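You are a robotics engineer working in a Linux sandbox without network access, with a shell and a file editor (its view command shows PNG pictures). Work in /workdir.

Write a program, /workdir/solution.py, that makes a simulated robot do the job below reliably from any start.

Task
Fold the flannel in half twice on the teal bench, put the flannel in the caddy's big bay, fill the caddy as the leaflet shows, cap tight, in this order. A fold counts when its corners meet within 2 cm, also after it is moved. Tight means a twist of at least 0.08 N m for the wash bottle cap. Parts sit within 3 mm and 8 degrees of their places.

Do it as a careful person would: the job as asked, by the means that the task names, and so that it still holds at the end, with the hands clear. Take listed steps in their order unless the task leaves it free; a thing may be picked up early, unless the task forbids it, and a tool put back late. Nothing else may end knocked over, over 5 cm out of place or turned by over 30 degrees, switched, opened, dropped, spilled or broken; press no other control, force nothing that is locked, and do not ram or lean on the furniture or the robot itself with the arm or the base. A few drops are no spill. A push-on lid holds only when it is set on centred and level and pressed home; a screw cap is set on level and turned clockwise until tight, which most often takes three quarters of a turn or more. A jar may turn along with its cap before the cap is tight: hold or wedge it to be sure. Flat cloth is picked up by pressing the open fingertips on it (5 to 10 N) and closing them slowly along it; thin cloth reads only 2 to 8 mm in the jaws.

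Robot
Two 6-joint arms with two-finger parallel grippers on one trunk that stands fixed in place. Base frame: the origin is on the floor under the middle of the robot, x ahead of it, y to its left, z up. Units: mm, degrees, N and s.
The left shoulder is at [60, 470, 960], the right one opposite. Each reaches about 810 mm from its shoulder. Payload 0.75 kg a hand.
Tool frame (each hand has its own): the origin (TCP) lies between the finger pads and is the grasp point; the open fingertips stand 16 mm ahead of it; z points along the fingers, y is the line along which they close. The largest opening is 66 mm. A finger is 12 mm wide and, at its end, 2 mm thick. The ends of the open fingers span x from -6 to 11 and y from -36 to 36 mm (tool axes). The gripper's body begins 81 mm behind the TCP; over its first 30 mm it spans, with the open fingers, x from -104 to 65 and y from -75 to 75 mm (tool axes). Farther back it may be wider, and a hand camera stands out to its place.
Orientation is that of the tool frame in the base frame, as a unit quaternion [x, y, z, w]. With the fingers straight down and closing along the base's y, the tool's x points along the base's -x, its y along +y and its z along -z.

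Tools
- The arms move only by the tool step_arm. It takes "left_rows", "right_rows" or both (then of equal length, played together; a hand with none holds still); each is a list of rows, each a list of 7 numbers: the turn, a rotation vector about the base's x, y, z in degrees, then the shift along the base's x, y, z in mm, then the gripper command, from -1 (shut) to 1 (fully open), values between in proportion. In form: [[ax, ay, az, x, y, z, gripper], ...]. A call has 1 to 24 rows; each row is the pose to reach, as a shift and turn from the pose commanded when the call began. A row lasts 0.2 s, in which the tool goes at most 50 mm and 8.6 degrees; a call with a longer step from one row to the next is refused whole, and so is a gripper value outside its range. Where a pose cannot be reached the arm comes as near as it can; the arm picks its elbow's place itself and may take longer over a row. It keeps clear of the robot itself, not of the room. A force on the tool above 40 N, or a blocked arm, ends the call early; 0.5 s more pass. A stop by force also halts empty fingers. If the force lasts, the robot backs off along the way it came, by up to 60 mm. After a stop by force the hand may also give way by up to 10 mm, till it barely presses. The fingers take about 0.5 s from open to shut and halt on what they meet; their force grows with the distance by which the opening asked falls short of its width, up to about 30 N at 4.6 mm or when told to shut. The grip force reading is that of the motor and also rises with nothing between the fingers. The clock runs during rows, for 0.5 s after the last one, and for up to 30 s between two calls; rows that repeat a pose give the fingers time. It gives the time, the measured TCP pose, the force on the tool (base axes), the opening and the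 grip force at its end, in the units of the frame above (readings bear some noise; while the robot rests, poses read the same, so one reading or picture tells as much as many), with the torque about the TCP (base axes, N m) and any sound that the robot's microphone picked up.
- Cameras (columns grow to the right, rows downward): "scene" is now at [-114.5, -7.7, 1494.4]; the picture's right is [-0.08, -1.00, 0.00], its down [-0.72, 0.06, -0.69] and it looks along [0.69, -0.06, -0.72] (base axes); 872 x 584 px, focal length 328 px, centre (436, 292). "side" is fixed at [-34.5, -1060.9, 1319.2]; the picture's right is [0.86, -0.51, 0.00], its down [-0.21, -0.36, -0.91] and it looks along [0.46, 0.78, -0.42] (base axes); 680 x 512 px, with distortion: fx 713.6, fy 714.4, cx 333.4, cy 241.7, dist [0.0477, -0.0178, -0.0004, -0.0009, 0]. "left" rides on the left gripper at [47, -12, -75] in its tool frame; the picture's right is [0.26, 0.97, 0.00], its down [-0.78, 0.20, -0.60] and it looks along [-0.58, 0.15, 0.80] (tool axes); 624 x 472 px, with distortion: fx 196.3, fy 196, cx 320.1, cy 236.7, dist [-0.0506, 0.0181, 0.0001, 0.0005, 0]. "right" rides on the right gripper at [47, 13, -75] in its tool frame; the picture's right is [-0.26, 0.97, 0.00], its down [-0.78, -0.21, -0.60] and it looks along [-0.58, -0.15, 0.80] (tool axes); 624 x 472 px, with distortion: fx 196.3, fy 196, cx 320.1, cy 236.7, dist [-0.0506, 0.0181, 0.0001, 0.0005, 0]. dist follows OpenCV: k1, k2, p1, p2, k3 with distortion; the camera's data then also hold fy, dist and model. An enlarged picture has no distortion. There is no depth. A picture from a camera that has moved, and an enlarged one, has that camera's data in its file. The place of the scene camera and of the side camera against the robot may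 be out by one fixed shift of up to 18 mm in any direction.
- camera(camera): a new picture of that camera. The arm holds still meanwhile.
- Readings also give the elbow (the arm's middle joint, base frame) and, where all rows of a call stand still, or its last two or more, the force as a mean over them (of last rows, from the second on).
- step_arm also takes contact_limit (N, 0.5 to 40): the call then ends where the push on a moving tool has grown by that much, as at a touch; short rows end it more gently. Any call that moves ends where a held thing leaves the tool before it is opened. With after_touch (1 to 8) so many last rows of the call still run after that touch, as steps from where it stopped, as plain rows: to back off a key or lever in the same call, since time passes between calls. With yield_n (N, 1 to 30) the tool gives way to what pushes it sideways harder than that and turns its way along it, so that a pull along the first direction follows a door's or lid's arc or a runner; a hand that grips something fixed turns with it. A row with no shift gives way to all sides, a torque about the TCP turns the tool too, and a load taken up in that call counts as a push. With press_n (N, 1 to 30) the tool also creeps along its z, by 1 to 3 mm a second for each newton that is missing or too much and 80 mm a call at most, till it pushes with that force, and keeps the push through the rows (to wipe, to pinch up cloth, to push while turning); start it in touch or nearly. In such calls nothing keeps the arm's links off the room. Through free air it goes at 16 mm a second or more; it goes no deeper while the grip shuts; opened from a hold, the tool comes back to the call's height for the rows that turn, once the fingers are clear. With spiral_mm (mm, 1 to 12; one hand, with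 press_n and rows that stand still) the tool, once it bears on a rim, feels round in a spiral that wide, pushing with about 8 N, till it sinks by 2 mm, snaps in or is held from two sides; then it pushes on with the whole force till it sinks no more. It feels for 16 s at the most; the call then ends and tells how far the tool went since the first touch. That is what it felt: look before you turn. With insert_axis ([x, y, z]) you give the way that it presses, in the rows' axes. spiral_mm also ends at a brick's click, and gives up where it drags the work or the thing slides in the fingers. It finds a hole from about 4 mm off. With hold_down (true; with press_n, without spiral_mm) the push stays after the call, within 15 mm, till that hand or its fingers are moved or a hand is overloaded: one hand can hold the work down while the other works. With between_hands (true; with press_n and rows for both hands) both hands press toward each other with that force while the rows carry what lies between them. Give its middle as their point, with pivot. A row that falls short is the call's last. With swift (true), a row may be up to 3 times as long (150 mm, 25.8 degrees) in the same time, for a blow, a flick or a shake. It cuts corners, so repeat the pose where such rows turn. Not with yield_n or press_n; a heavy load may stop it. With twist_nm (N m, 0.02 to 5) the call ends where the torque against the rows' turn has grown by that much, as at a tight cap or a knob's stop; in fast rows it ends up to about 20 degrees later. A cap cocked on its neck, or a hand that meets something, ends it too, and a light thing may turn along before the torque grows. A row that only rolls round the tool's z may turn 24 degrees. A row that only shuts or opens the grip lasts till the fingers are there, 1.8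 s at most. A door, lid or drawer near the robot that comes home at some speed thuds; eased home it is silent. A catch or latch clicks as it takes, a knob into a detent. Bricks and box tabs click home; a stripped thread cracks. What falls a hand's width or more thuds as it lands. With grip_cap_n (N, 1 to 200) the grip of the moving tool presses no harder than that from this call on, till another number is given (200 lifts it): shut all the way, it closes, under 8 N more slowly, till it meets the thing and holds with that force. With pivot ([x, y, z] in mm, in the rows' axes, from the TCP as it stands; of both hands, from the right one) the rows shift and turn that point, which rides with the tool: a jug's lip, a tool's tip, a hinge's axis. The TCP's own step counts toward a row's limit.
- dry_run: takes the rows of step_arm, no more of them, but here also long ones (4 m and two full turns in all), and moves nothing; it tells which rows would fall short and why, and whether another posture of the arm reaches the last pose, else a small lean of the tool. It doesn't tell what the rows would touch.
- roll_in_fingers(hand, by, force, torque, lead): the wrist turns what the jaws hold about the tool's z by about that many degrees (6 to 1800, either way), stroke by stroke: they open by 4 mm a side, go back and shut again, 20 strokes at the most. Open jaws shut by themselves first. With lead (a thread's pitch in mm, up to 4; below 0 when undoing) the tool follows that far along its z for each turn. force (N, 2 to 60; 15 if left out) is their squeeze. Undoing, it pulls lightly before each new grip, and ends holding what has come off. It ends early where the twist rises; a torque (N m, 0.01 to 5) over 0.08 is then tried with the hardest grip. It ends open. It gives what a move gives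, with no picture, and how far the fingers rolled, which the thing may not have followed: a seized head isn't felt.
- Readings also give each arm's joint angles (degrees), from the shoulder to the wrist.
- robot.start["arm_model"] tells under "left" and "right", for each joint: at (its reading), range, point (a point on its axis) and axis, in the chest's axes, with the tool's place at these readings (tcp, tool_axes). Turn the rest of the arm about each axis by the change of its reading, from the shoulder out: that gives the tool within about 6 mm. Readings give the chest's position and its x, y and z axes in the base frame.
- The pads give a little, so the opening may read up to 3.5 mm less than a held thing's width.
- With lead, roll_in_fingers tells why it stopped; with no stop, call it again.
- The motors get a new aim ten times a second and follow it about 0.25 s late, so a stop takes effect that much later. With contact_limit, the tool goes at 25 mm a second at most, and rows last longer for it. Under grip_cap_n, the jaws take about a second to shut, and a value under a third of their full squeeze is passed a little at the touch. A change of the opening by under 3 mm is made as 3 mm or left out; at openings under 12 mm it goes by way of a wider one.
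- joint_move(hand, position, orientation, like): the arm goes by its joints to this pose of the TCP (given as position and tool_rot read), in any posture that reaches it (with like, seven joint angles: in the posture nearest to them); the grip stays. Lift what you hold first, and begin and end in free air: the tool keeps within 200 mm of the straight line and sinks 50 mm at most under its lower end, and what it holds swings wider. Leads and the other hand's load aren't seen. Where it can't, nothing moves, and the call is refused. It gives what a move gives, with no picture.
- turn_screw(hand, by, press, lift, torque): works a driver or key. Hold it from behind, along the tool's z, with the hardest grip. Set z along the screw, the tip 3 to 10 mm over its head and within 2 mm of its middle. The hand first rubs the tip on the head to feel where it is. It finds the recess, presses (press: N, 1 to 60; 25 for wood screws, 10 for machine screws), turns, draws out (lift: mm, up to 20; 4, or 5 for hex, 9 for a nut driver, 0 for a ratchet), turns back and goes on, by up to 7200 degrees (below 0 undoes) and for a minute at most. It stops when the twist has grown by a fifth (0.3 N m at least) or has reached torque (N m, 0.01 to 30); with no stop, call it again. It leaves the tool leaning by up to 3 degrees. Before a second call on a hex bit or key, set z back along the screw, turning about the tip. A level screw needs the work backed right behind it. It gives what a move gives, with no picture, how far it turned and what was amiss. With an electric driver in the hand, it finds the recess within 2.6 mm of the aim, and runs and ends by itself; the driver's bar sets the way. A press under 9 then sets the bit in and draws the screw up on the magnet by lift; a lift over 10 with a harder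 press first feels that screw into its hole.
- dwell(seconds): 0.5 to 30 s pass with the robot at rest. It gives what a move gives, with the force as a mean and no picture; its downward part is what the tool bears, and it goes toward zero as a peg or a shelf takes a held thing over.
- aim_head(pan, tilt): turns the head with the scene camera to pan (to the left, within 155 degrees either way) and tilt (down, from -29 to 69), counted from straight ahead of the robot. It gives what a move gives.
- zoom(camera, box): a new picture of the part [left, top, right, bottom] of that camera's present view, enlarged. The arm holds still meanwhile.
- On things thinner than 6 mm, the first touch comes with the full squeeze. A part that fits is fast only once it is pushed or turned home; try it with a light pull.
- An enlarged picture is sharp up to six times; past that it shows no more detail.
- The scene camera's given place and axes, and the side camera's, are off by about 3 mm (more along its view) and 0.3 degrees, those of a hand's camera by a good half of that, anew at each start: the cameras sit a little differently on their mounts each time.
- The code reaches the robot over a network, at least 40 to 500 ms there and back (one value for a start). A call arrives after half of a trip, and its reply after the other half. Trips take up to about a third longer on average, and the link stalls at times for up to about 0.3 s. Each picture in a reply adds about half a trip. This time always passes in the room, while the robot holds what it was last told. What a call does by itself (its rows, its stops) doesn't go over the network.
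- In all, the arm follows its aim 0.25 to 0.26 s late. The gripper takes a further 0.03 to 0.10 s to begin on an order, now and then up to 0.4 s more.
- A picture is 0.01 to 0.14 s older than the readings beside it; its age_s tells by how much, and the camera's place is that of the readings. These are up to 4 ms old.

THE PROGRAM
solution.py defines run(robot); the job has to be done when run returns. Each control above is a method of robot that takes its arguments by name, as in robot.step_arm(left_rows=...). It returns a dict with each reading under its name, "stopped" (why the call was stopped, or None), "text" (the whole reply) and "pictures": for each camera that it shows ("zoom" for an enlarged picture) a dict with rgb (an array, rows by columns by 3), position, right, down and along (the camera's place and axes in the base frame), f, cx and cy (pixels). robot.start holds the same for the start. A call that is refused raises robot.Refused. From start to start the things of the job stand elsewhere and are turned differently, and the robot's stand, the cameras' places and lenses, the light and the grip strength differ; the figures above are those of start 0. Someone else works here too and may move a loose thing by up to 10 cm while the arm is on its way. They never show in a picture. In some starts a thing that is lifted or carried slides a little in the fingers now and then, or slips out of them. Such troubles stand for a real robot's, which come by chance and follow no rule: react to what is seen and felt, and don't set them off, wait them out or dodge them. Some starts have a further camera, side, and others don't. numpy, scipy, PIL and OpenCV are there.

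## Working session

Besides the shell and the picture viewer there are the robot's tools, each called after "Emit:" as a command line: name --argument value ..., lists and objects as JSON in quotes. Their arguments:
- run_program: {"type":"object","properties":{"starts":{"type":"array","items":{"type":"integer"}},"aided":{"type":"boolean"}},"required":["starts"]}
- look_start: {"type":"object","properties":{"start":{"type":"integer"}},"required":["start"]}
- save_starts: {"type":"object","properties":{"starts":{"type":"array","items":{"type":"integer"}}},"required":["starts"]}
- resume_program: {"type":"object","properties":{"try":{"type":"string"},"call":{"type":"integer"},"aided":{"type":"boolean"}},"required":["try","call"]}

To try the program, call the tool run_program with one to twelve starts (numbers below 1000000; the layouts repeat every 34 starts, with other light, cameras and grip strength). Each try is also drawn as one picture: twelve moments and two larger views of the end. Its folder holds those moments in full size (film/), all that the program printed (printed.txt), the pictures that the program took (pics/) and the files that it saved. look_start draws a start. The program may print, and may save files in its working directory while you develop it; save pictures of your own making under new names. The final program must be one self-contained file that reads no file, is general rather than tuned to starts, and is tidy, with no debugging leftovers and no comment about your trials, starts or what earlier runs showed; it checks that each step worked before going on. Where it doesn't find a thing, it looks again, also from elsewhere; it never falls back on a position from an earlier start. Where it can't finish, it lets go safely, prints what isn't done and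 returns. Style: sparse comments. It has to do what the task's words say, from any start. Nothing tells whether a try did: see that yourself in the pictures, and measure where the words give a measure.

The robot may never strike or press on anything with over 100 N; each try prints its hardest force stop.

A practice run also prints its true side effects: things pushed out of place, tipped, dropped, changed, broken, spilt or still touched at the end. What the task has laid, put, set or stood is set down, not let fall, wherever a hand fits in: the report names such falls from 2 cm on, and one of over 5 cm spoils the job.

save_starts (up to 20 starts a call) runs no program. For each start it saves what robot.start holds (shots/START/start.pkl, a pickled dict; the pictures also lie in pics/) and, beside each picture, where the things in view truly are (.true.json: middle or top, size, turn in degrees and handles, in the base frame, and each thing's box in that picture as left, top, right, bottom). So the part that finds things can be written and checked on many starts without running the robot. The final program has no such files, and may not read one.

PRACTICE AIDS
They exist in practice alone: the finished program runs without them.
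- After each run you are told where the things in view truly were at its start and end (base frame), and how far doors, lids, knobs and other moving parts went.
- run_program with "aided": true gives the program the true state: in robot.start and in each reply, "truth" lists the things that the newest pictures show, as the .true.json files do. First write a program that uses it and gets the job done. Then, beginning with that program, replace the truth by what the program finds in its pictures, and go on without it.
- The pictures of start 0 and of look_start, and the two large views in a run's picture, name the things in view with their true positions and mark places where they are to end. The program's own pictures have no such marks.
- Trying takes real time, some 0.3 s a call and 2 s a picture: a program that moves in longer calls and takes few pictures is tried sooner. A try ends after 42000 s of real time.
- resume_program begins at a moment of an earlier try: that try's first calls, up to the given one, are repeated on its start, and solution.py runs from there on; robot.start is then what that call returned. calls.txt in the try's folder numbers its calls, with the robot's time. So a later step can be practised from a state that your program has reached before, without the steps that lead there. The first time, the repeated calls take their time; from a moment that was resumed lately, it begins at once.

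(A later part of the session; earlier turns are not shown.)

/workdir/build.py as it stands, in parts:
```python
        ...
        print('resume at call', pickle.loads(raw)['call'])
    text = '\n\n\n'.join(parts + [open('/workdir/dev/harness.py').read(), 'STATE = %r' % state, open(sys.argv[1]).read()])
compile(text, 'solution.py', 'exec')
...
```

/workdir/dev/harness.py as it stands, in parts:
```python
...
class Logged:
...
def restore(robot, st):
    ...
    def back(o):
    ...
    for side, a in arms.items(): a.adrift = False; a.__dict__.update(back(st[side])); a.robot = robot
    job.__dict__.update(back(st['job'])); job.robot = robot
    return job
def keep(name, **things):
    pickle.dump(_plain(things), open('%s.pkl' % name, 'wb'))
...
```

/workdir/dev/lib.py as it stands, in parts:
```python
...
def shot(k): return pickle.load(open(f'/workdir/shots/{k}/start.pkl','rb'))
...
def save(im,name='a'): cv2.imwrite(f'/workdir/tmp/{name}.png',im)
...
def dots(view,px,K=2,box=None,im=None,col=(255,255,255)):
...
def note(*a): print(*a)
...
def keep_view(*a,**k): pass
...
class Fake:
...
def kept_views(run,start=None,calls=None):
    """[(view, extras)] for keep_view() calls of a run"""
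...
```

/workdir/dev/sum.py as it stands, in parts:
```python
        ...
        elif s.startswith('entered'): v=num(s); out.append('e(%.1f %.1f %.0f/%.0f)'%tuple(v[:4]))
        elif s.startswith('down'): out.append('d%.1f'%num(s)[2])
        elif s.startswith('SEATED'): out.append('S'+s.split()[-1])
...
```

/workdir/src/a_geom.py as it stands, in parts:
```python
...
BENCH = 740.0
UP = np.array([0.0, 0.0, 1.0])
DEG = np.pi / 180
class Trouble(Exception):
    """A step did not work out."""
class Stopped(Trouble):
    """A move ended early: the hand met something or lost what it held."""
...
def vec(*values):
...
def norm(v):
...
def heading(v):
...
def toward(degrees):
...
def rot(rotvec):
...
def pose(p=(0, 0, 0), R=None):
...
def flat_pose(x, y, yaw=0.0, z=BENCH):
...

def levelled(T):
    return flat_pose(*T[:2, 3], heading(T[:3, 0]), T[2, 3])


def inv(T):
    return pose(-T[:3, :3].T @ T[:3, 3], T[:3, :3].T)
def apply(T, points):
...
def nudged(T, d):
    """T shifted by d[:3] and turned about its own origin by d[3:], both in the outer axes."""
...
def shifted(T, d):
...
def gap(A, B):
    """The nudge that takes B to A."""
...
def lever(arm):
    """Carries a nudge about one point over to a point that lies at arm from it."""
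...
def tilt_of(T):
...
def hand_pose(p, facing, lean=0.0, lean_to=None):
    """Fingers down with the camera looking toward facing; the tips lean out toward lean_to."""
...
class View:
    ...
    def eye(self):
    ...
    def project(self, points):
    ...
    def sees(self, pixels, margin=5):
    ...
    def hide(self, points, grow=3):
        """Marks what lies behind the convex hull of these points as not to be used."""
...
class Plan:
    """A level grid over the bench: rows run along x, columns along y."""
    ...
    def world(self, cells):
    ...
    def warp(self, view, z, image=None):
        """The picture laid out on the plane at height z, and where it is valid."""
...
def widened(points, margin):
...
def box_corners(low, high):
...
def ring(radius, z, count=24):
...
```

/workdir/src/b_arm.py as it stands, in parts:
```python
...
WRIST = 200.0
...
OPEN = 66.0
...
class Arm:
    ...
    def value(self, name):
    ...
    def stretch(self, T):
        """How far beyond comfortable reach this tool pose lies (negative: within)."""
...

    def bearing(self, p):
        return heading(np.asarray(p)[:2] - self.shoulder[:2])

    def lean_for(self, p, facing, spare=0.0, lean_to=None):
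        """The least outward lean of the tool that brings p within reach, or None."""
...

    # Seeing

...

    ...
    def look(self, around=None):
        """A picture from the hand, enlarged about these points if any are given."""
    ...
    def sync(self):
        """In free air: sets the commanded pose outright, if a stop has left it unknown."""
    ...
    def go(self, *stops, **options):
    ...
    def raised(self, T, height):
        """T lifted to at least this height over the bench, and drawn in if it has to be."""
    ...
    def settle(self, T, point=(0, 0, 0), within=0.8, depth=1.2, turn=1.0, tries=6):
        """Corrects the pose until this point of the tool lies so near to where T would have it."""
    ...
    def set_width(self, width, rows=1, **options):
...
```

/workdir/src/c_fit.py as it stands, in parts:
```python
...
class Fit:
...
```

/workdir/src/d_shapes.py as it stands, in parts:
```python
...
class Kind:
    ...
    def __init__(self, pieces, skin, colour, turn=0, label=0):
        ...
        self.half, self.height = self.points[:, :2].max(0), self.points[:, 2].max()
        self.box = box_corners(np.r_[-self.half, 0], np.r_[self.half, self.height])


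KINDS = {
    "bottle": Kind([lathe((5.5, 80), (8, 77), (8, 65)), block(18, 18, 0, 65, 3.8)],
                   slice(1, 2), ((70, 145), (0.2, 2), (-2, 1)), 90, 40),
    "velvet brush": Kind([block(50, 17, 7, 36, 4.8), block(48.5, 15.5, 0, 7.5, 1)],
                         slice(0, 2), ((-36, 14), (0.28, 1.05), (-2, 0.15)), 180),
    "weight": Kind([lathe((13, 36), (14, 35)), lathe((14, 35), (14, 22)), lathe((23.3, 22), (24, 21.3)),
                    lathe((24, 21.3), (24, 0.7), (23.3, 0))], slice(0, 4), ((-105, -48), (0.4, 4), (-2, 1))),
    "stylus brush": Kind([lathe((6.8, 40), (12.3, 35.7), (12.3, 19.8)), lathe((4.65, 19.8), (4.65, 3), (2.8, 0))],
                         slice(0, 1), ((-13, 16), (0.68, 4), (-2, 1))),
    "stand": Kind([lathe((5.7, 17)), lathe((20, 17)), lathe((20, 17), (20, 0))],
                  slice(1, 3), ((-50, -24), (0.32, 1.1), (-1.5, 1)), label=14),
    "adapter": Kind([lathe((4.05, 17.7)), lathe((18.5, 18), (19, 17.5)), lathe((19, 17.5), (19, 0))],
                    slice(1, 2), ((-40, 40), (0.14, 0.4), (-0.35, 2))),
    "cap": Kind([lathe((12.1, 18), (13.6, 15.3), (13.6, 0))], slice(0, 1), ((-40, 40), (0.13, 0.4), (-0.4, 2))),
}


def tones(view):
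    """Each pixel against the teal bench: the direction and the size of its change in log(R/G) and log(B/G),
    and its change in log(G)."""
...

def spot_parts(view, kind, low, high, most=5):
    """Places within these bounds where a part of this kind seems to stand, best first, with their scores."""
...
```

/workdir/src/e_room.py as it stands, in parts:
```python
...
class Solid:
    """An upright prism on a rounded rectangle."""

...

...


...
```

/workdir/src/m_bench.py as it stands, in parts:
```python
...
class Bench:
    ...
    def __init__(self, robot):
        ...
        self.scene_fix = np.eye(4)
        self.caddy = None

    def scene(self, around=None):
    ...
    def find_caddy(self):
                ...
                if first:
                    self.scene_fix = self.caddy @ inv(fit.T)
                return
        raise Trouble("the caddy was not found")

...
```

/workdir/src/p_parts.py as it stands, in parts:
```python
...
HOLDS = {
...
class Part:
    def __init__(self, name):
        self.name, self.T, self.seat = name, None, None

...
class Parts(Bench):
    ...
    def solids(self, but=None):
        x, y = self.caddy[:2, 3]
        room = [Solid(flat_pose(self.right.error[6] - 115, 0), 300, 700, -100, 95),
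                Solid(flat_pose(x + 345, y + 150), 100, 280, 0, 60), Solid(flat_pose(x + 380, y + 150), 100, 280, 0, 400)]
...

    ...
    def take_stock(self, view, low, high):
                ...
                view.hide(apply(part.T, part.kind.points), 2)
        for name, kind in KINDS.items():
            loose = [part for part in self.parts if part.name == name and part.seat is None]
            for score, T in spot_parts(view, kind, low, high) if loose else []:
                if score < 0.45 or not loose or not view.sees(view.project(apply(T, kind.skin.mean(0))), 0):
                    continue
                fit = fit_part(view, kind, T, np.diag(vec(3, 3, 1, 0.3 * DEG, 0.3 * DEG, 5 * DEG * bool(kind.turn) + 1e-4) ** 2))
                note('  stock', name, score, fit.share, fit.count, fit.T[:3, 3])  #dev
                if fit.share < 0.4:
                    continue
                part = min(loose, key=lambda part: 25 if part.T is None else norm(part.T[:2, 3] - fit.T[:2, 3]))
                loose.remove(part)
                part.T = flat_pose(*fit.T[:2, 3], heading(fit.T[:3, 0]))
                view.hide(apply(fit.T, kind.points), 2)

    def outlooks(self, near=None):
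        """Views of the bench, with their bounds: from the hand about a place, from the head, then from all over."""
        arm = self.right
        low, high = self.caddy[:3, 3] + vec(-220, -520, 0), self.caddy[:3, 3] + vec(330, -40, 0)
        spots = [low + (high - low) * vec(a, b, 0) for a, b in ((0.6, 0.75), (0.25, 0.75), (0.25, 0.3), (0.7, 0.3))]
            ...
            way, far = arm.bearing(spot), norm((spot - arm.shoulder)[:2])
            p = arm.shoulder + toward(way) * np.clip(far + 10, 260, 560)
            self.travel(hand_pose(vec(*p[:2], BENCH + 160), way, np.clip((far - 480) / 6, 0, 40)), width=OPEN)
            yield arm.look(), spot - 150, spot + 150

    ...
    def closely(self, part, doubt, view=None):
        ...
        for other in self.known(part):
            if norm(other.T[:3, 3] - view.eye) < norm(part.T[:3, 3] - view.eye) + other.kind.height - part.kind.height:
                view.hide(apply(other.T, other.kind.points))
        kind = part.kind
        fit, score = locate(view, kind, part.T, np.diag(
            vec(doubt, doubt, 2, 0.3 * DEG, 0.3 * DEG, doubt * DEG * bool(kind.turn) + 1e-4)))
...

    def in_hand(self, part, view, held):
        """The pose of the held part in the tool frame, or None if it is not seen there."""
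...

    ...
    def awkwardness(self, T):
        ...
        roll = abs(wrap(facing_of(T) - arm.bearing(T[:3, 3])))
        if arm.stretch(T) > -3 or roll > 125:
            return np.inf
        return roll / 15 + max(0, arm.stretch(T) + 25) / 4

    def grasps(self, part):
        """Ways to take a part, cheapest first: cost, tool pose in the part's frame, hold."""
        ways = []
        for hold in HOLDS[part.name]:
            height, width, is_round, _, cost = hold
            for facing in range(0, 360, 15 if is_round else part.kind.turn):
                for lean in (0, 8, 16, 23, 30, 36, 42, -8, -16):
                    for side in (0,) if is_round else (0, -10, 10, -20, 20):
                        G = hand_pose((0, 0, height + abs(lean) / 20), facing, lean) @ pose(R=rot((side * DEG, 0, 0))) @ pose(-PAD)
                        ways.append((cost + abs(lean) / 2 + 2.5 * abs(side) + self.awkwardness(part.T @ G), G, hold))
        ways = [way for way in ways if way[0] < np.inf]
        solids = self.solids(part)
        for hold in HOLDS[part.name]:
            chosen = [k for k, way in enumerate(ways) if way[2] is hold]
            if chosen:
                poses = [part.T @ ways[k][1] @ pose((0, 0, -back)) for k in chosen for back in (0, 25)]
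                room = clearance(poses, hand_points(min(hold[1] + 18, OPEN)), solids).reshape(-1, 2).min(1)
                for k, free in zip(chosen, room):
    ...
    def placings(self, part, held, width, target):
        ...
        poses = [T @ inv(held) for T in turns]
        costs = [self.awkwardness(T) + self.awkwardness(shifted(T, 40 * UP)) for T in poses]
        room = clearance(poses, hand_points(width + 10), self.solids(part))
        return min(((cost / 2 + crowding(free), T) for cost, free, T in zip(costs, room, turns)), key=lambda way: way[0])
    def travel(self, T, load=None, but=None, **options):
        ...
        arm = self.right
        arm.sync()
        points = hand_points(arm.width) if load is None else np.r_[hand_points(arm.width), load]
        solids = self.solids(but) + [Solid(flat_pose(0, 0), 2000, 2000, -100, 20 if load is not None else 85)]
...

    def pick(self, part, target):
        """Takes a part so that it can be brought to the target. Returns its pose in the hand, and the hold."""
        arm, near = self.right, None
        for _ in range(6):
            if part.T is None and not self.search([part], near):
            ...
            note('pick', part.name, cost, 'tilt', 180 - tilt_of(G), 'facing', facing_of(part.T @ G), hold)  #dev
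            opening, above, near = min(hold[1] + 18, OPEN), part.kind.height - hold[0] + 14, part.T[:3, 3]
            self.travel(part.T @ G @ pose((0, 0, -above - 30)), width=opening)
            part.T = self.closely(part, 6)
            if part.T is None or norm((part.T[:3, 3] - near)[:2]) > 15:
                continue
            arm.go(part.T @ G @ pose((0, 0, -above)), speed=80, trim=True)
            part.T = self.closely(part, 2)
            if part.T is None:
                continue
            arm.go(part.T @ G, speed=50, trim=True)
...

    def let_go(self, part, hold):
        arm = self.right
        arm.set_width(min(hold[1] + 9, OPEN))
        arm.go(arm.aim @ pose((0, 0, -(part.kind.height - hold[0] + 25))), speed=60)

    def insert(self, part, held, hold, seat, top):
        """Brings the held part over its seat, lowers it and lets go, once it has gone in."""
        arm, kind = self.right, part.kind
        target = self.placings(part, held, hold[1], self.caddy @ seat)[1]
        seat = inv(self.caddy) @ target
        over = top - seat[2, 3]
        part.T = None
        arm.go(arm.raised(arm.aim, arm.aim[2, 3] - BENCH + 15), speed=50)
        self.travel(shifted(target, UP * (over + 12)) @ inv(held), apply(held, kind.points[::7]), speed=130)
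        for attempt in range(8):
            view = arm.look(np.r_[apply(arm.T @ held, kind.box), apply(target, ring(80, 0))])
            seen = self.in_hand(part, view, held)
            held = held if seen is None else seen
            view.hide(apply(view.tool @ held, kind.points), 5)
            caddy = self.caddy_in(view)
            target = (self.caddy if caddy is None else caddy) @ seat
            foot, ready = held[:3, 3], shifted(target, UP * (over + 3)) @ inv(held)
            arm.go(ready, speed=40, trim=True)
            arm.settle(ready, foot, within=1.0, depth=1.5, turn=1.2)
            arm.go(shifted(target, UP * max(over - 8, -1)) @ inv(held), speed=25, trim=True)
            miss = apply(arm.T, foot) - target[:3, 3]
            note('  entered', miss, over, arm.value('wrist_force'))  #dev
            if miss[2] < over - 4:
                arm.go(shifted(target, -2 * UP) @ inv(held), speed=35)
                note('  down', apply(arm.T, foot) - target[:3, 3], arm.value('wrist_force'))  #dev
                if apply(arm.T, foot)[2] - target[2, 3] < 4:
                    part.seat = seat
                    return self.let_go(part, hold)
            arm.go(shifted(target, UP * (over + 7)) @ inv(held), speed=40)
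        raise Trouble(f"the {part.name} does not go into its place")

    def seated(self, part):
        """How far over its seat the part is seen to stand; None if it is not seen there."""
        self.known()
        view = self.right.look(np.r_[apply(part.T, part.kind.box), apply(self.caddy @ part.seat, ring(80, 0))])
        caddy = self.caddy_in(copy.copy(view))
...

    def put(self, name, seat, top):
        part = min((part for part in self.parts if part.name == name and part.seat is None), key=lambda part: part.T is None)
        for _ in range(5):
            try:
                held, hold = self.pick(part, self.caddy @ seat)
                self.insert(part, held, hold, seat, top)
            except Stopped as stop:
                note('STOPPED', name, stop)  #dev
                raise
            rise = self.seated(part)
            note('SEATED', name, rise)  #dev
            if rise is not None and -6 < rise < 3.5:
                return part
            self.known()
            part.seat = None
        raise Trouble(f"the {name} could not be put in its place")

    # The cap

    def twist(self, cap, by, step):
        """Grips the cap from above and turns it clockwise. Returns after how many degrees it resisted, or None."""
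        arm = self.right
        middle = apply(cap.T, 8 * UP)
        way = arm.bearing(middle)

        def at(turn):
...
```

View /workdir/tmp/a.png

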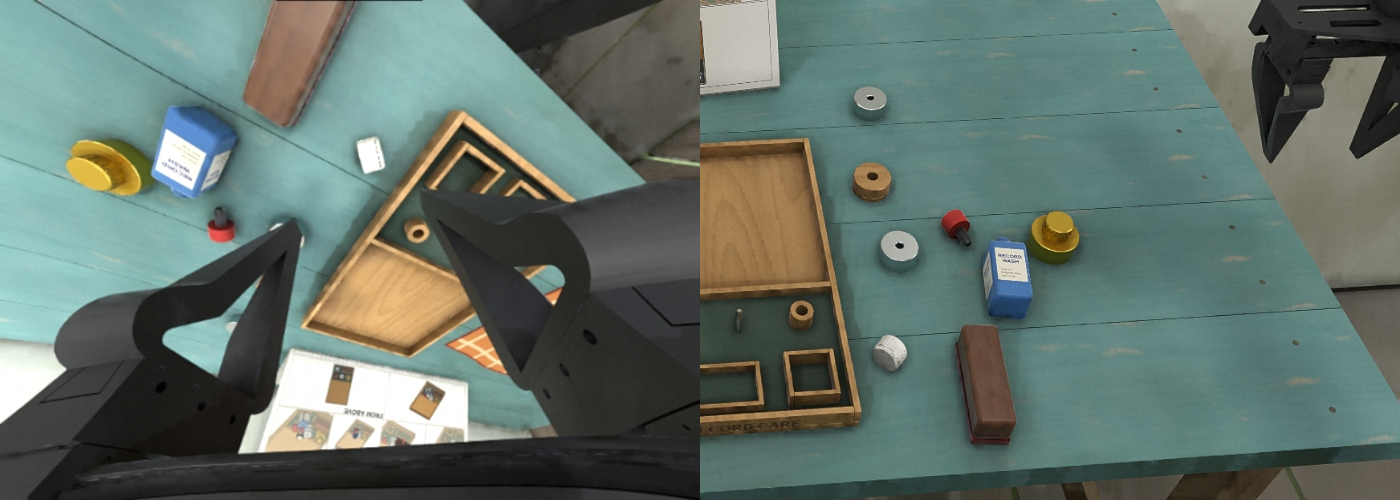

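```bash
cd /workdir && python3 - <<'EOF'
s=open('src/d_shapes.py').read()
s=s.replace('''        self.box = box_corners(np.r_[-self.half, 0], np.r_[self.half, self.height])
''','''        self.box = box_corners(np.r_[-self.half, 0], np.r_[self.half, self.height])
        self.middle = UP * (self.skin[:, 2].min() + self.skin[:, 2].max()) / 2
        self.on_side = pose(UP * self.half[1], rot((0, np.pi / 2, 0))) @ pose(-self.middle)

    def either_way(self, T):
        """T, and for a part that lies on its side also T turned end for end."""
        return [T, T @ pose(2 * self.middle, np.diag([1, -1, -1]))] if lies(T) else [T]


def lies(T):
    return T[2, 2] < 0.7


def as_level_as(T, guess):
    return nudged(guess, gap(T, guess) * vec(1, 1, 1, 0, 0, 1))


def standing_doubt(kind, T, shift, rise, turn):
    """The root of the covariance of a part's pose that rests on something level."""
    turn = turn if kind.turn or lies(T) else 0.01
    return lever(-T[:3, :3] @ kind.middle) @ np.diag(vec(shift, shift, rise, 0.3 * DEG, 0.3 * DEG, turn * DEG))
''')
a=s.index("def spot_parts(")
s=s[:a]+'''def spot_parts(view, kind, low, high, lying=False, most=5):
    """Fits of the parts of this kind that seem to stand (or lie) within these bounds, with their scores."""
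    like = likeness(view, kind, np.r_[np.add(low, high)[:2] / 2, BENCH])
    plan, rest = Plan(low, high, 3.0), kind.on_side if lying else np.eye(4)
    flat, valid = plan.warp(view, BENCH + apply(rest, kind.middle)[2], cv2.GaussianBlur(like, (0, 0), 1.0))
    size = np.sqrt(apply(rest, kind.skin)[:, :2].max(0).prod()) / 3
    blob = cv2.GaussianBlur(flat * valid, (0, 0), 0.7 * size) - 0.7 * cv2.GaussianBlur(flat * valid, (0, 0), 2 * size)
    peaks = np.argwhere((blob > 0.08) & (blob >= ndimage.maximum_filter(blob, 9)))
    found = []
    for cell in sorted(peaks, key=lambda cell: -blob[tuple(cell)])[:most]:
        starts = [flat_pose(*plan.world(cell), yaw) @ rest for yaw in range(0, 180 if lying else kind.turn or 1, 30)]
        hits = [seek(view, kind, like, T, standing_doubt(kind, T, 7, 0, 12)) for T in starts]
        for score, T in sorted(hits, key=lambda hit: -hit[0])[:3 if lying else 1]:
            for T in kind.either_way(T) if score > 0.42 and view.sees(view.project(apply(T, kind.middle)), 0) else []:
                root = standing_doubt(kind, T, 3, 1, 8)
                fit = fit_part(view, kind, T, root @ root.T)
                fit.T = as_level_as(fit.T, T)
                found.append((score, fit))
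    return [(score, fit) for score, fit in found if fit.share > 0.38]
'''
open('src/d_shapes.py','w').write(s)

s=open('src/a_geom.py').read()
s=s.replace('''def levelled(T):
    return flat_pose(*T[:2, 3], heading(T[:3, 0]), T[2, 3])


''','')
open('src/a_geom.py','w').write(s)

s=open('src/b_arm.py').read()
s=s.replace('''    def bearing(self, p):''','''    def bend(self, T):
        """By how many degrees the wrist is bent in this tool pose."""
        to = apply(T, (0, 0, -WRIST)) - self.shoulder
        rise = np.arcsin(to[2] / norm(to)) - np.arccos(min(norm(to) / 606, 1))
        return np.degrees(np.arccos(T[:3, 2] @ (toward(heading(to)) * np.cos(rise) + UP * np.sin(rise))))

    def bearing(self, p):''')
a=s.index("    def lean_for("); b=s.index("    # Seeing")
s=s[:a]+s[b:]
open('src/b_arm.py','w').write(s)

s=open('src/e_room.py').read()
s=s.replace('"""An upright prism on a rounded rectangle."""','"""A prism on a rounded rectangle, along the z of T."""')
open('src/e_room.py','w').write(s)

s=open('src/p_parts.py').read()
s=s.replace("self.name, self.T, self.seat = name, None, None","self.name, self.T, self.seat, self.fallen = name, None, None, False")
a=s.index("        for name, kind in KINDS.items():"); b=s.index("    def outlooks(")
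s=s[:a]+'''        for name, kind in KINDS.items():
            loose = [part for part in self.parts if part.name == name and part.seat is None]
            hits = spot_parts(view, kind, low, high) if loose else []
            if kind.turn < 180 and any(part.fallen for part in loose):
                hits += spot_parts(view, kind, low, high, lying=True, most=3)
            for score, fit in sorted(hits, key=lambda hit: -hit[0] - 1.5 * hit[1].share):
                if loose and view.sees(view.project(apply(fit.T, kind.middle)), 0):
                    note('  stock', name, score, fit.share, fit.count, fit.T[:3, 3], fit.T[:3, 2])  #dev
                    part = min(loose, key=lambda part: 25 if part.T is None else norm((part.T - fit.T)[:2, 3]))
                    loose.remove(part)
                    part.T = shifted(fit.T, UP * (BENCH - apply(fit.T, kind.points)[:, 2].min()))
                    view.hide(apply(fit.T, kind.points), 2)

'''+s[b:]
s=s.replace("np.clip(far + 10, 260, 560)","np.clip(far + 55, 260, 570)")
s=s.replace("            yield arm.look(), spot - 150, spot + 150","            yield arm.look(np.r_[ring(150, 0), ring(110, 70)] + vec(*spot[:2], BENCH)), spot - 150, spot + 150")
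a=s.index("        kind = part.kind\n        fit, score = locate("); b=s.index("    def in_hand(")
s=s[:a]+'''        fit, score, guess = max(((*locate(view, part.kind, T, standing_doubt(part.kind, T, doubt, 2, 1.5 * doubt)), T)
                                 for T in part.kind.either_way(part.T)), key=lambda hit: hit[0].share)
        note('  closely', part.name, score, fit.share, fit.count, gap(fit.T, part.T) / vec(1, 1, 1, DEG, DEG, DEG))  #dev
        keep_view(view, what='closely', name=part.name, T=fit.T, guess=part.T)  #dev
        return as_level_as(fit.T, guess) if fit.share > 0.5 and score > np.interp(fit.share, (0.6, 0.8), (0.35, 0.1)) else None

'''+s[b:]
s=s.replace("if norm(other.T[:3, 3] - view.eye) < norm(part.T[:3, 3] - view.eye) + other.kind.height - part.kind.height:",
            "if norm(apply(other.T, other.kind.middle) - view.eye) < norm(apply(part.T, part.kind.middle) - view.eye):")
s=s.replace('''        if arm.stretch(T) > -3 or roll > 125:
            return np.inf
        return roll / 15 + max(0, arm.stretch(T) + 25) / 4
''','''        stretch, bend = arm.stretch(T), arm.bend(T)
        if stretch > -3 or roll > 125 or bend > 115:
            return np.inf
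        return roll / 15 + max(0, stretch + 25) / 4 + max(0, 22 - bend)
''')
a=s.index("    def grasps("); b=s.index("        ways = [way for way in ways if way[0] < np.inf]")
s=s[:a]+'''    def grasps(self, part):
        """Ways to take a part, cheapest first: cost, tool pose in the part's frame, hold."""
        ways = []
        for hold in HOLDS[part.name]:
            height, _, is_round, _, cost = hold
            if lies(part.T):
                foot = heading(-part.T[:3, 2])
                poses = [(lean / 10, inv(part.T) @ hand_pose(apply(part.T, UP * (height + 1.5)), foot + turn, lean, foot))
                         for turn in (0, 180) for lean in (45, 38, 52, 0)]
            else:
                poses = [(abs(lean) / 2 + 2 * abs(side) + 40 * bool(side),
                          hand_pose((0, 0, height + abs(lean) / 20), facing, lean) @ pose(R=rot((side * DEG, 0, 0))))
                         for facing in range(0, 360, 15 if is_round else part.kind.turn)
                         for lean in (0, 8, 16, 23, 30, 36, 42, 48, -8, -16)
                         for side in ((0,) if is_round else (0, -10, 10, -20, 20, -30, 30))]
            ways += [(cost + more + self.awkwardness(part.T @ G @ pose(-PAD)), G @ pose(-PAD), hold) for more, G in poses]
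'''+s[b:]
s=s.replace("        costs = [self.awkwardness(T) + self.awkwardness(shifted(T, 40 * UP)) for T in poses]\n",
            "        costs = [self.awkwardness(T) + self.awkwardness(shifted(T, 40 * UP)) if T[2, 2] < -0.55 else np.inf for T in poses]\n")
s=s.replace("opening, above, near = min(hold[1] + 18, OPEN), part.kind.height - hold[0] + 14, part.T[:3, 3]",
            "opening, near = min(hold[1] + 18, OPEN), apply(part.T, part.kind.middle)\n            above = max(part.kind.height - hold[0], 15 * lies(part.T)) + 14")
s=s.replace("            if part.T is None or norm((part.T[:3, 3] - near)[:2]) > 15:","            if part.T is None or norm(gap(part.T, planned) * vec(1, 1, 0, 0, 0, 40)) > 15:")
s=s.replace("            part.T = self.closely(part, 6)\n","            planned, part.T = part.T, self.closely(part, 6)\n")
s=s.replace('''            part.T = self.closely(part, 2)
            if part.T is None:
                continue''','''            planned, part.T = part.T, self.closely(part, 2)
            if part.T is None or norm(gap(part.T, planned)[3:]) > 0.5:
                continue''')
a=s.index("    def let_go("); b=s.index("    def seated(")
s=s[:a]+'''    def let_go(self, part, hold):
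        arm = self.right
        arm.set_width(min(hold[1] + 9, OPEN), 2)
        arm.go(arm.aim @ pose((0, 0, -(part.kind.height - hold[0] + 25))), speed=60)

    def held_now(self, part, held, around):
        """Looks at the held part and at these points. Returns the view, and the part's pose in the hand."""
        arm = self.right
        view = arm.look(np.r_[apply(arm.T @ held, widened(part.kind.box, 8)), around])
        seen = self.in_hand(part, view, held)
        if seen is None and arm.width < 10:
            raise Stopped("the fingers hold nothing")
        held = held if seen is None else seen
        view.hide(apply(view.tool @ held, part.kind.points), 5)
        return view, held

    def insert(self, part, held, hold, seat, top):
        """Brings the held part over its seat, lowers it and lets go once it has gone in; else sets it down."""
        arm = self.right
        cost, target = self.placings(part, held, hold[1], self.caddy @ seat)
        if cost == np.inf or not hold[2] and abs(held[1, 2]) > 0.1:
            return self.set_down(part, held, hold)
        seat = inv(self.caddy) @ target
        over = top - seat[2, 3]
        self.travel(shifted(target, UP * (over + 12)) @ inv(held), apply(held, part.kind.points[::7]), speed=130)
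        for _ in range(5):
            view, held = self.held_now(part, held, apply(target, ring(80, 0)))
            caddy = self.caddy_in(view)
            if caddy is None:
                caddy = self.regain_caddy(part, held)
                self.travel(shifted(caddy @ seat, UP * (over + 12)) @ inv(held), apply(held, part.kind.points[::7]))
            target = caddy @ seat
            foot, ready = held[:3, 3], shifted(target, UP * (over + 3)) @ inv(held)
            arm.go(ready, speed=40, trim=True)
            arm.settle(ready, foot, within=1.0, depth=1.5, turn=1.2)
            arm.go(shifted(target, UP * max(over - 8, -1)) @ inv(held), speed=25, trim=True)
            note('  entered', apply(arm.T, foot) - target[:3, 3], over, arm.value('wrist_force'))  #dev
            if apply(arm.T, foot)[2] - target[2, 3] < over - 4:
                arm.go(shifted(target, -2 * UP) @ inv(held), speed=35)
                note('  down', apply(arm.T, foot) - target[:3, 3], arm.value('wrist_force'))  #dev
                if apply(arm.T, foot)[2] - target[2, 3] < 4:
                    part.seat = seat
                    return self.let_go(part, hold)
            arm.go(shifted(target, UP * (over + 7)) @ inv(held), speed=40)
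        self.set_down(part, held, hold)

    def regain_caddy(self, part, held):
        """With a part in the hand: finds the caddy again in a wide view, or else with the scene camera."""
        view = self.right.look()
        view.hide(apply(view.tool @ held, part.kind.points), 5)
        caddy = self.caddy_in(view)
        if caddy is None:
            self.find_caddy()
        return self.caddy if caddy is None else caddy

    def set_down(self, part, held, hold):
        """Puts the held part on a free place of the bench where it is easy to take up again."""
        arm, kind, solids = self.right, part.kind, self.solids(part)
        spots = self.area + lattice((-120, -350, 0), (160, -170, 0), 20)
        room = np.min([solid.distance(spots + 10 * UP) for solid in solids], 0)
        spot = spots[np.argmax(np.minimum(room, 90) - abs(np.linalg.norm((spots - arm.shoulder)[:, :2], axis=1) - 400) / 8)]
        rest = np.eye(4)
        if lies(arm.T @ held):
            up = (arm.T @ held)[2, :3]
            rest = kind.on_side @ pose(R=rot(UP * (180 - heading(up)) * DEG))
        turns = [flat_pose(*spot[:2], arm.bearing(spot) + yaw) @ rest for yaw in range(-180, 180, 15)]
        room = clearance([T @ inv(held) for T in turns], hand_points(hold[1] + 10), solids)
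        target = turns[np.argmin([self.awkwardness(T @ inv(held)) + min(crowding(free), 500)
                                  + 15 * T[:3, 2] @ toward(arm.bearing(spot)) for T, free in zip(turns, room)])]
        note('set down', part.name, spot)  #dev
        self.travel(shifted(target, 20 * UP) @ inv(held), apply(held, kind.points[::7]), speed=130)
        held = self.held_now(part, held, ring(50, 0) + spot)[1]
        arm.go(shifted(target, 6 * UP) @ inv(held), speed=40, trim=True)
        arm.go(shifted(target, -2 * UP) @ inv(held), speed=25, trim=True)
        part.T, part.fallen = target, True
        self.let_go(part, hold)

'''+s[b:]
a=s.index("    def put("); b=s.index("    # The cap")
s=s[:a]+'''    def put(self, name, seat, top):
        """Puts a part of this kind in a seat of the caddy, and sees that it is there."""
        arm, near = self.right, None
        part = min((part for part in self.parts if part.name == name and part.seat is None), key=lambda part: part.T is None)
        for _ in range(8):
            try:
                held, hold = self.pick(part, self.caddy @ seat, near)
                part.T = None
                arm.go(arm.raised(arm.aim, arm.aim[2, 3] - BENCH + 15), speed=50)
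                self.insert(part, held, hold, seat, top)
            except Stopped as stop:
                note('STOPPED', name, stop)  #dev
                near, part.T, part.seat, part.fallen = apply(arm.T, PAD), None, None, True
                arm.set_width(min(HOLDS[name][0][1] + 12, OPEN))
                arm.go(arm.aim @ pose((0, 0, -45)), speed=60)
                continue
            if part.seat is not None:
                rise = self.seated(part)
                note('SEATED', name, rise)  #dev
                if rise is not None and -6 < rise < 3.5:
                    return part
                part.seat = None
        raise Trouble(f"the {name} could not be put in its place")

'''+s[b:]
s=s.replace('''    def pick(self, part, target):''','''    def pick(self, part, target, near=None):''').replace('''        arm, near = self.right, None
        for _ in range(6):''','''        arm = self.right
        for _ in range(6):''')
s=s.replace("low, high = self.caddy[:3, 3] + vec(-220, -520, 0), self.caddy[:3, 3] + vec(330, -40, 0)","low, high = self.area + vec(-220, -520, 0), self.area + vec(330, -40, 0)")
s=s.replace("        x, y = self.caddy[:2, 3]\n        room","        x, y = self.area[:2]\n        room")
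s=s.replace("            yield arm.look(np.r_[ring(150, 0), ring(110, 70)] + vec(*spot[:2], BENCH))","            arm.sync()\n            yield arm.look(np.r_[ring(150, 0), ring(110, 70)] + vec(*spot[:2], BENCH))")
s=s.replace("            arm.sync()\n            yield arm.look(np.r_","            yield arm.look(np.r_")
open('src/p_parts.py','w').write(s)
s=open('src/m_bench.py').read()
s=s.replace("                    self.scene_fix = self.caddy @ inv(fit.T)\n","                    self.scene_fix, self.area = self.caddy @ inv(fit.T), self.caddy[:3, 3].copy()\n")
s=s.replace("        self.caddy = None\n","        self.caddy = self.area = None\n")
open('src/m_bench.py','w').write(s)
s=open('dev/harness.py').read()
s=s.replace("job.__dict__.update(back(st['job'])); job.robot = robot","job.__dict__.update(back(st['job'])); job.robot = robot\n    job.__dict__.setdefault('area', job.caddy[:3, 3].copy())\n    for p in job.__dict__.get('parts', []): p.__dict__.setdefault('fallen', False)")
open('dev/harness.py','w').write(s)
EOF
cat > dev/q5.py <<'EOF'
exec(open('/workdir/dev/lib.py').read())
st=pickle.load(open('/workdir/runs/038_start3/ck_toppled.pkl','rb'))
V=[v for v,x in kept_views(38) if 'T' not in x]; ims=[]
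for v in V[-2:]:
    r=Fake(); r.start=shot(3); job=Job(r); job.caddy=st['job']['caddy']; c=job.area=job.caddy[:3,3]; t0=time.time()
    for p in job.parts: p.fallen=p.name in('cap','bottle','stylus brush','adapter')
    job.take_stock(v,c+vec(-210,-520,0),c+vec(330,-40,0)); print(time.time()-t0)
    ims.append(cv2.resize(dots(v,np.concatenate([outline_of(p.kind.pieces,v,p.T,3)[1] for p in job.known()]),2,col=(0,255,0)),(800,560)))
for name,at,yaw,top in SEATS[3:4]+SEATS[5:]+[('cap',SQUARE_FRAME+73*UP,0,93)]:
    part=next(p for p in job.parts if p.name==name); seat=pose(at)@flat_pose(0,0,yaw,0)
    print(name,[('%.0f/%.0f t%.0f'%(cost,job.placings(part,inv(G),hold[1],job.caddy@seat)[0],180-tilt_of(part.T@G))) for cost,G,hold in job.grasps(part)])
save(montage(ims,2,['']*2,1.0))
EOF
python3 dev/q5.py
```

```text
  stock bottle 0.5195194895450885 0.7635135135135135 113 [ 414.01 -329.27  758.26] [ 0.98 -0.17 -0.  ]
  stock velvet brush 0.7345877289772034 0.8653846153846154 135 [ 344.45 -284.03  740.79] [-0.  0.  1.]
  stock weight 0.631842315196991 0.6492146596858639 124 [ 497.9  -399.49  739.45] [-0.01  0.01  1.  ]
  stock stylus brush 0.6258214712142944 0.8 40 [ 495.07 -311.38  751.97] [0.96 0.29 0.  ]
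  stock cap 0.7502751350402832 1.0 49 [ 382.6  -212.77  753.79] [-0.71  0.7  -0.  ]
1.6379234790802002
  stock bottle 0.7204751372337341 0.7924528301886793 126 [ 413.7  -328.66  758.46] [ 0.99 -0.17 -0.01]
  stock velvet brush 0.9007102251052856 0.7854251012145749 194 [ 335.73 -282.32  740.04] [-0.01 -0.    1.  ]
  stock weight 0.7428575158119202 0.6994535519125683 128 [ 497.65 -398.35  739.76] [ 0. -0.  1.]
  stock stylus brush 0.8025463223457336 0.8088235294117647 55 [ 494.94 -310.21  752.12] [0.96 0.26 0.01]
  stock stand 0.9654563665390015 0.9913793103448276 115 [ 588.   -227.66  739.86] [ 0. -0.  1.]
  stock adapter 0.9604631662368774 0.9166666666666666 110 [ 493.81 -237.89  739.97] [ 0. -0.  1.]
  stock adapter 0.907016932964325 0.8952380952380953 94 [ 705.6  -246.66  740.04] [0.01 0.   1.  ]
  stock cap 0.8263369202613831 0.953125 61 [ 381.89 -211.33  753.49] [-0.72  0.69  0.  ]
2.1625514030456543
stylus brush ['0/inf t0']
bottle ['2/inf t0', '44/inf t0']
cap ['13/inf t0', '17/inf t0']
```

View /workdir/tmp/a.png

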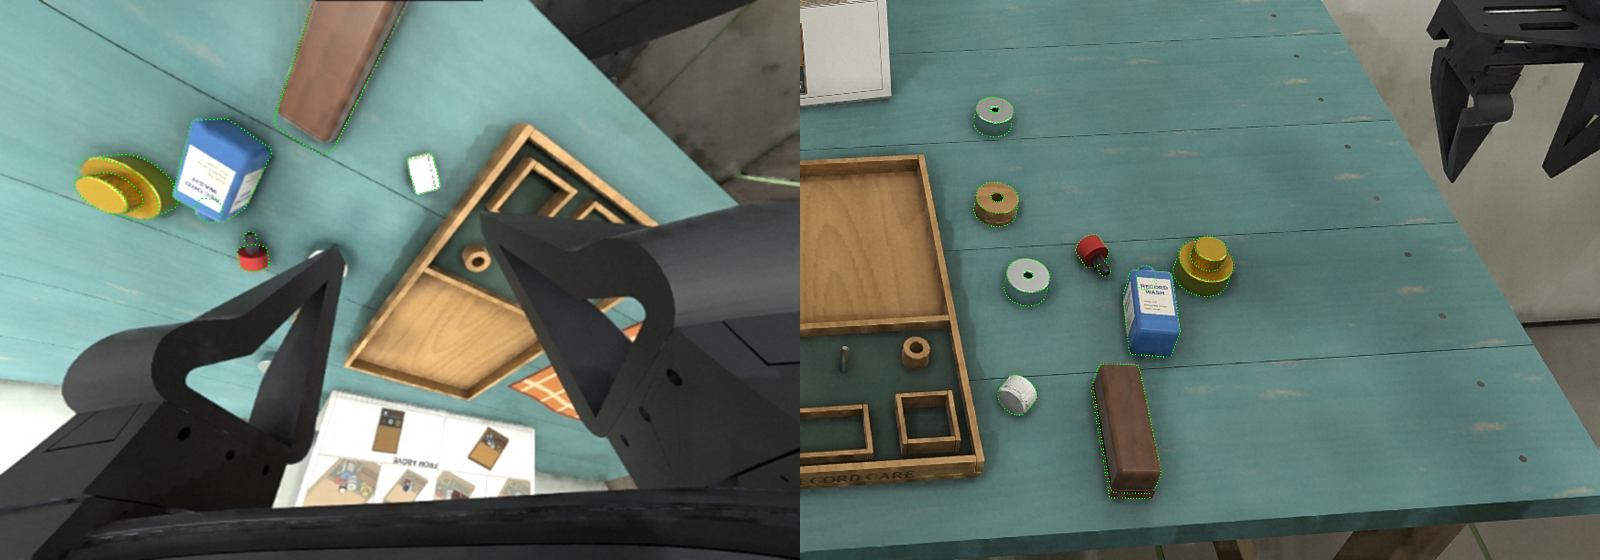

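```bash
cd /workdir && cat > exp/q7.py <<'EOF'
def experiment(job):
    for p in job.parts: p.fallen = p.T is None and any(q.T is not None for q in job.parts)
    try:
        job.fill()
    except Trouble as t:
        note('TROUBLE', t); job.right.look(); job.robot.dwell(seconds=2)
        if job.right.width > 5 and job.right.grip < 0: return
    job.park(job.right)
    job.scene(job.caddy[:3, 3] + box_corners((-200, -400, 0), (200, 110, 0)))
EOF
sed -i "s/elif s.startswith('down')/elif s.startswith('set down'): out.append('SETDOWN')\n        elif s.startswith('down')/" dev/sum.py
./build.py exp/q7.py runs/038_start3/ck_toppled.pkl
```

```text
resume at call 57
1593 lines
```

Emit:
resume_program --try "038_start3" --call 57 --aided true

```text
start 3: the program ran to its end; ended at 257 s after 114 calls; force stops 0; side effects: none; picture: runs/039_start3/film.png
truly, at the start (base frame, mm): flannel middle [491.0, 261.0, 741.0], its own corners [[360.0, 440.0, 741.0], [314.0, 141.0, 741.0], [613.0, 89.0, 741.0], [659.0, 388.0, 743.0]], 100% lying open; teal bench top [620.0, 80.0, 740.0], turned -90.0 degrees; caddy's big bay top [551.0, -70.0, 748.0], turned -90.0 degrees; velvet record brush middle [344.0, -290.0, 758.0], turned 174.0 degrees; record wash bottle middle [439.0, -342.0, 780.0], turned -13.0 degrees; record weight middle [504.0, -406.0, 758.0], turned -84.0 degrees; spindle adapter middle [714.0, -255.0, 749.0], turned 42.0 degrees; spindle adapter middle [501.0, -245.0, 749.0], turned -79.0 degrees; stylus brush middle [508.0, -315.0, 760.0], turned -99.0 degrees; wash bottle cap middle [394.0, -219.0, 749.0], turned 13.0 degrees; brush stand middle [595.0, -235.0, 749.0], turned 180.0 degrees; record care caddy middle [485.0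, -70.0, 761.0], turned -90.0 degrees
truly, at the end (base frame, mm): flannel middle [491.0, 261.0, 741.0], its own corners [[360.0, 440.0, 741.0], [314.0, 141.0, 741.0], [613.0, 89.0, 741.0], [659.0, 388.0, 743.0]], 100% lying open; teal bench top [620.0, 80.0, 740.0], turned -90.0 degrees; caddy's big bay top [551.0, -70.0, 748.0], turned -90.0 degrees; velvet record brush middle [344.0, -290.0, 758.0], turned 174.0 degrees; record wash bottle middle [459.0, -343.0, 758.0], turned 170.0 degrees; record weight middle [417.0, -10.0, 772.0], turned -41.0 degrees; spindle adapter middle [417.0, -74.0, 781.0], turned 102.0 degrees; spindle adapter middle [417.0, -74.0, 763.0], turned -62.0 degrees; stylus brush middle [434.0, -153.0, 767.0], turned -89.0 degrees; wash bottle cap middle [383.0, -212.0, 753.0], turned 45.0 degrees; brush stand middle [595.0, -235.0, 749.0], turned 180.0 degrees; record care caddy middle [485.0, -70.0, 761.0], turned -90.0 degrees
```

```bash
cd /workdir && python3 dev/sum.py 39; ./build.py exp/q5.py
```

```text
039_start3 
 60 weight t8 e(-0.7 0.2 9/18) d-1.1 S-2.61 
 78 adapter t0 e(-0.1 0.5 21/30) d-0.9 S-0.98 
 96 adapter t36 e(-0.5 -0.3 4/12) d0.6 S0.47 
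 113 stylus t90 SETDOWN 
 127 stylus t52 e(3.8 -22.8 -0/15) d-1.1 [151 cl 0.00 0.21 -3 3 1 0 0 -0] SNone 
 151 stylus t0 [153 cl 0.01 0.27 12 -4 -0 0 -0 0] <167 TROUBLE the stylus brush was not found> <171 END wall 171.75 cpu 17.46>
1593 lines
```

Emit:
run_program --starts '[33,6,7]' --aided true

```text
start 33: the program ran to its end; ended at 311 s after 198 calls; force stops 0; side effects: none; picture: runs/040_start33/film.png
truly, at the start (base frame, mm): flannel middle [458.0, 272.0, 741.0], its own corners [[298.0, 426.0, 741.0], [304.0, 124.0, 741.0], [608.0, 124.0, 741.0], [602.0, 426.0, 743.0]], 100% lying open; teal bench top [570.0, 130.0, 740.0], turned -90.0 degrees; caddy's big bay top [501.0, -20.0, 748.0], turned -90.0 degrees; velvet record brush middle [648.0, -177.0, 758.0], turned -85.0 degrees; record wash bottle middle [312.0, -208.0, 780.0], turned -135.0 degrees; record weight middle [326.0, -303.0, 758.0], turned 83.0 degrees; spindle adapter middle [425.0, -211.0, 749.0], turned 179.0 degrees; spindle adapter middle [617.0, -344.0, 749.0], turned 86.0 degrees; stylus brush middle [510.0, -267.0, 760.0], turned -5.0 degrees; wash bottle cap middle [409.0, -330.0, 749.0], turned -178.0 degrees; record care caddy middle [435.0, -20.0, 761.0], turned -90.0 degrees; brush stand middle [545.0, -185.0, 749.0], turned 180.0 degrees
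truly, at the end (base frame, mm): flannel middle [458.0, 272.0, 741.0], its own corners [[298.0, 426.0, 741.0], [304.0, 124.0, 741.0], [608.0, 124.0, 741.0], [602.0, 426.0, 743.0]], 100% lying open; teal bench top [570.0, 130.0, 740.0], turned -90.0 degrees; caddy's big bay top [502.0, -20.0, 748.0], turned -90.0 degrees; velvet record brush middle [306.0, 15.0, 772.0], turned -90.0 degrees; record wash bottle middle [323.0, -75.0, 810.0], turned -89.0 degrees; record weight middle [367.0, 39.0, 772.0], turned 113.0 degrees; spindle adapter middle [368.0, -24.0, 781.0], turned -151.0 degrees; spindle adapter middle [367.0, -24.0, 763.0], turned 133.0 degrees; stylus brush middle [373.0, -85.0, 774.0], turned 11.0 degrees; wash bottle cap middle [323.0, -75.0, 846.0], turned -90.0 degrees; brush stand middle [545.0, -185.0, 749.0], turned 180.0 degrees

start 6: the program ran to its end; ended at 424 s after 243 calls; force stops 0; side effects: care bottle on the floor; care cap on the floor; picture: runs/040_start6/film.png
truly, at the start (base frame, mm): flannel middle [492.0, 287.0, 741.0], its own corners [[321.0, 427.0, 741.0], [351.0, 127.0, 741.0], [654.0, 151.0, 741.0], [623.0, 452.0, 743.0]], 100% lying open; teal bench top [620.0, 80.0, 740.0], turned -90.0 degrees; caddy's big bay top [551.0, -70.0, 748.0], turned -90.0 degrees; velvet record brush middle [372.0, -266.0, 758.0], turned 72.0 degrees; record wash bottle middle [409.0, -362.0, 780.0], turned -19.0 degrees; record weight middle [497.0, -355.0, 758.0], turned 144.0 degrees; spindle adapter middle [519.0, -226.0, 749.0], turned -63.0 degrees; spindle adapter middle [686.0, -356.0, 749.0], turned -48.0 degrees; stylus brush middle [657.0, -205.0, 760.0], turned -172.0 degrees; wash bottle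 cap middle [499.0, -288.0, 749.0], turned -121.0 degrees; record care caddy middle [485.0, -70.0, 761.0], turned -90.0 degrees; brush stand middle [595.0, -235.0, 749.0], turned 180.0 degrees
truly, at the end (base frame, mm): flannel middle [492.0, 287.0, 741.0], its own corners [[321.0, 427.0, 741.0], [351.0, 127.0, 741.0], [654.0, 151.0, 741.0], [623.0, 452.0, 743.0]], 100% lying open; teal bench top [620.0, 80.0, 740.0], turned -90.0 degrees; caddy's big bay top [552.0, -70.0, 748.0], turned -90.0 degrees; velvet record brush middle [355.0, -33.0, 772.0], turned 91.0 degrees; record wash bottle middle [63.0, -310.0, 18.0], turned 134.0 degrees; record weight middle [418.0, -10.0, 772.0], turned 175.0 degrees; spindle adapter middle [418.0, -74.0, 763.0], turned -53.0 degrees; spindle adapter middle [417.0, -74.0, 781.0], turned -21.0 degrees; stylus brush middle [424.0, -134.0, 774.0], turned -157.0 degrees; wash bottle cap middle [89.0, -285.0, 18.0], turned -46.0 degrees; brush stand middle [595.0, -235.0, 749.0], turned 180.0 degrees

start 7: the program ran to its end; ended at 228 s after 171 calls; force stops 0; side effects: none; picture: runs/040_start7/film.png
truly, at the start (base frame, mm): flannel middle [402.0, 266.0, 741.0], its own corners [[246.0, 423.0, 741.0], [245.0, 121.0, 741.0], [549.0, 115.0, 741.0], [549.0, 417.0, 743.0]], 100% lying open; teal bench top [520.0, 80.0, 740.0], turned -90.0 degrees; caddy's big bay top [451.0, -70.0, 748.0], turned -90.0 degrees; velvet record brush middle [242.0, -269.0, 758.0], turned -115.0 degrees; record wash bottle middle [383.0, -223.0, 780.0], turned -107.0 degrees; record weight middle [517.0, -308.0, 758.0], turned -141.0 degrees; spindle adapter middle [575.0, -392.0, 749.0], turned -51.0 degrees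; spindle adapter middle [320.0, -273.0, 749.0], turned -163.0 degrees; stylus brush middle [401.0, -404.0, 760.0], turned 43.0 degrees; wash bottle cap middle [670.0, -215.0, 749.0], turned -3.0 degrees; brush stand middle [495.0, -235.0, 749.0], turned 180.0 degrees; record care caddy middle [385.0, -70.0, 761.0], turned -90.0 degrees
truly, at the end (base frame, mm): flannel middle [402.0, 266.0, 741.0], its own corners [[246.0, 423.0, 741.0], [245.0, 121.0, 741.0], [549.0, 115.0, 741.0], [549.0, 417.0, 743.0]], 100% lying open; teal bench top [520.0, 80.0, 740.0], turned -90.0 degrees; caddy's big bay top [452.0, -70.0, 748.0], turned -90.0 degrees; velvet record brush middle [256.0, -33.0, 772.0], turned -90.0 degrees; record wash bottle middle [257.0, -133.0, 794.0], turned -90.0 degrees; record weight middle [317.0, -9.0, 772.0], turned -96.0 degrees; spindle adapter middle [317.0, -74.0, 763.0], turned -5.0 degrees; spindle adapter middle [317.0, -73.0, 781.0], turned -134.0 degrees; stylus brush middle [323.0, -134.0, 774.0], turned 72.0 degrees; wash bottle cap middle [670.0, -215.0, 749.0], turned -3.0 degrees; brush stand middle [495.0, -235.0, 749.0], turned 180.0 degrees
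```

```bash
cd /workdir && python3 dev/sum.py 40
```

```text
040_start33 
 20 weight t8 [30 in 0.81 0.61 3 -0 -3 0 1 -0] e(0.5 1.2 14/18) e(-0.4 -0.3 9/18) d-0.9 S-2.36 
 50 adapter t0 [60 in 0.92 0.88 -2 -0 -4 0 -1 0] e(0.8 0.9 21/30) d-0.8 S-0.66 
 67 adapter t0 e(0.7 0.5 5/12) d-0.7 S0.09 
 85 stylus t0 e(-0.8 -0.2 8/15) d-0.3 S1.33 
 101 velvet t24 SETDOWN 
 116 velvet t0 e(0.6 -0.1 1/9) d-0.2 [132 cl 0.35 0.79 0 -0 1 0 -0 0] S0.70 
 132 bottle t0 e(-0.3 -0.3 8/15) d-0.7 S0.42 
 150 cap t0 e(0.9 1.8 1/7) d0.3 S1.83 tw(230 None T0.11) h1.81 tw(230 None T0.05) h-1.23 tw(230 None T0.02) h-2.91 <193 TROUBLE the cap is not screwed tight> <198 END wall 371.25 cpu 24.02>
040_start6 
 20 weight t8 [24 cl 0.70 0.58 -0 -0 1 -0 1 -0] e(1.3 0.7 14/18) e(1.3 0.8 12/18) d0.4 S-2.42 
 46 adapter t0 e(-0.1 -0.2 23/30) d-0.8 S-0.69 
 66 adapter t16 e(0.2 1.2 5/12) d-0.5 S-0.15 
 84 stylus t23 e(1.0 -0.0 8/15) d-0.8 S0.73 
 101 velvet t0 [111 in 0.76 0.74 1 -0 -4 0 1 -0] e(0.2 -0.3 4/9) d4.2 e(-0.1 -0.8 5/9) e(-0.3 0.4 2/9) d1.6 [134 cl 0.40 0.89 1 0 -1 0 -0 1] S-1.22 
 134 bottle t0 e(0.2 -0.2 7/15) d-0.7 S0.66 
 151 cap t0 [161 in 0.71 0.82 -1 -0 -3 0 0 -0] e(-1.0 -0.4 1/7) d0.1 S1.91 tw(230 None T0.08) h1.76 tw(230 None T0.09) h-1.03 tw(230 None T0.11) h-3.08 tw(230 48.91 T-0.14) h-4.62 tw(40 18.06 T-0.04) h-5.23 tw(40 24.17 T-0.12) h-5.02 tw(40 19.73 T-0.07) h-4.78 <238 TROUBLE the cap is not screwed tight> <243 END wall 503.29 cpu 25.75>
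040_start7 
 20 weight t0 [30 in 0.83 0.71 -0 -0 -3 -0 -1 0] e(0.0 1.2 9/18) d0.5 S-2.52 
 38 adapter t0 e(0.1 0.9 22/30) d-0.9 S-1.17 
 56 adapter t0 e(0.1 0.7 4/12) d-0.7 S-1.02 
 74 stylus t0 e(0.1 0.1 7/15) d-0.8 S0.82 
 91 velvet t16 <100 STOP stopped in row 8 (right hand): the held thing left the tool; the commanded pose is no> <100 STOPPED velvet brush stopped in row 8 (right hand): the held thing left the tool; the comm> 
 107 velvet t0 [109 cl 0.39 0.58 -4 0 -1 0 0 6] [111 cl 0.37 0.56 0 -0 -0 0 -0 -0] [117 in 0.50 0.46 1 0 -3 1 0 0] [117 in 0.57 0.58 -3 -0 -9 1 -9 1] e(-0.5 1.1 2/9) d-0.7 [127 cl 0.26 0.64 0 1 4 0 -0 -1] SNone 
 127 velvet t0 [131 cl 0.39 0.69 -0 0 -0 0 0 -0] [137 in 0.73 0.80 -2 1 -3 1 -0 0] e(-0.9 0.5 3/9) d3.1 S1.07 
 149 bottle t0 e(-0.6 -0.6 6/15) d2.4 S0.50 <166 TROUBLE there is no way to take the cap> <171 END wall 259.98 cpu 23.57>
```

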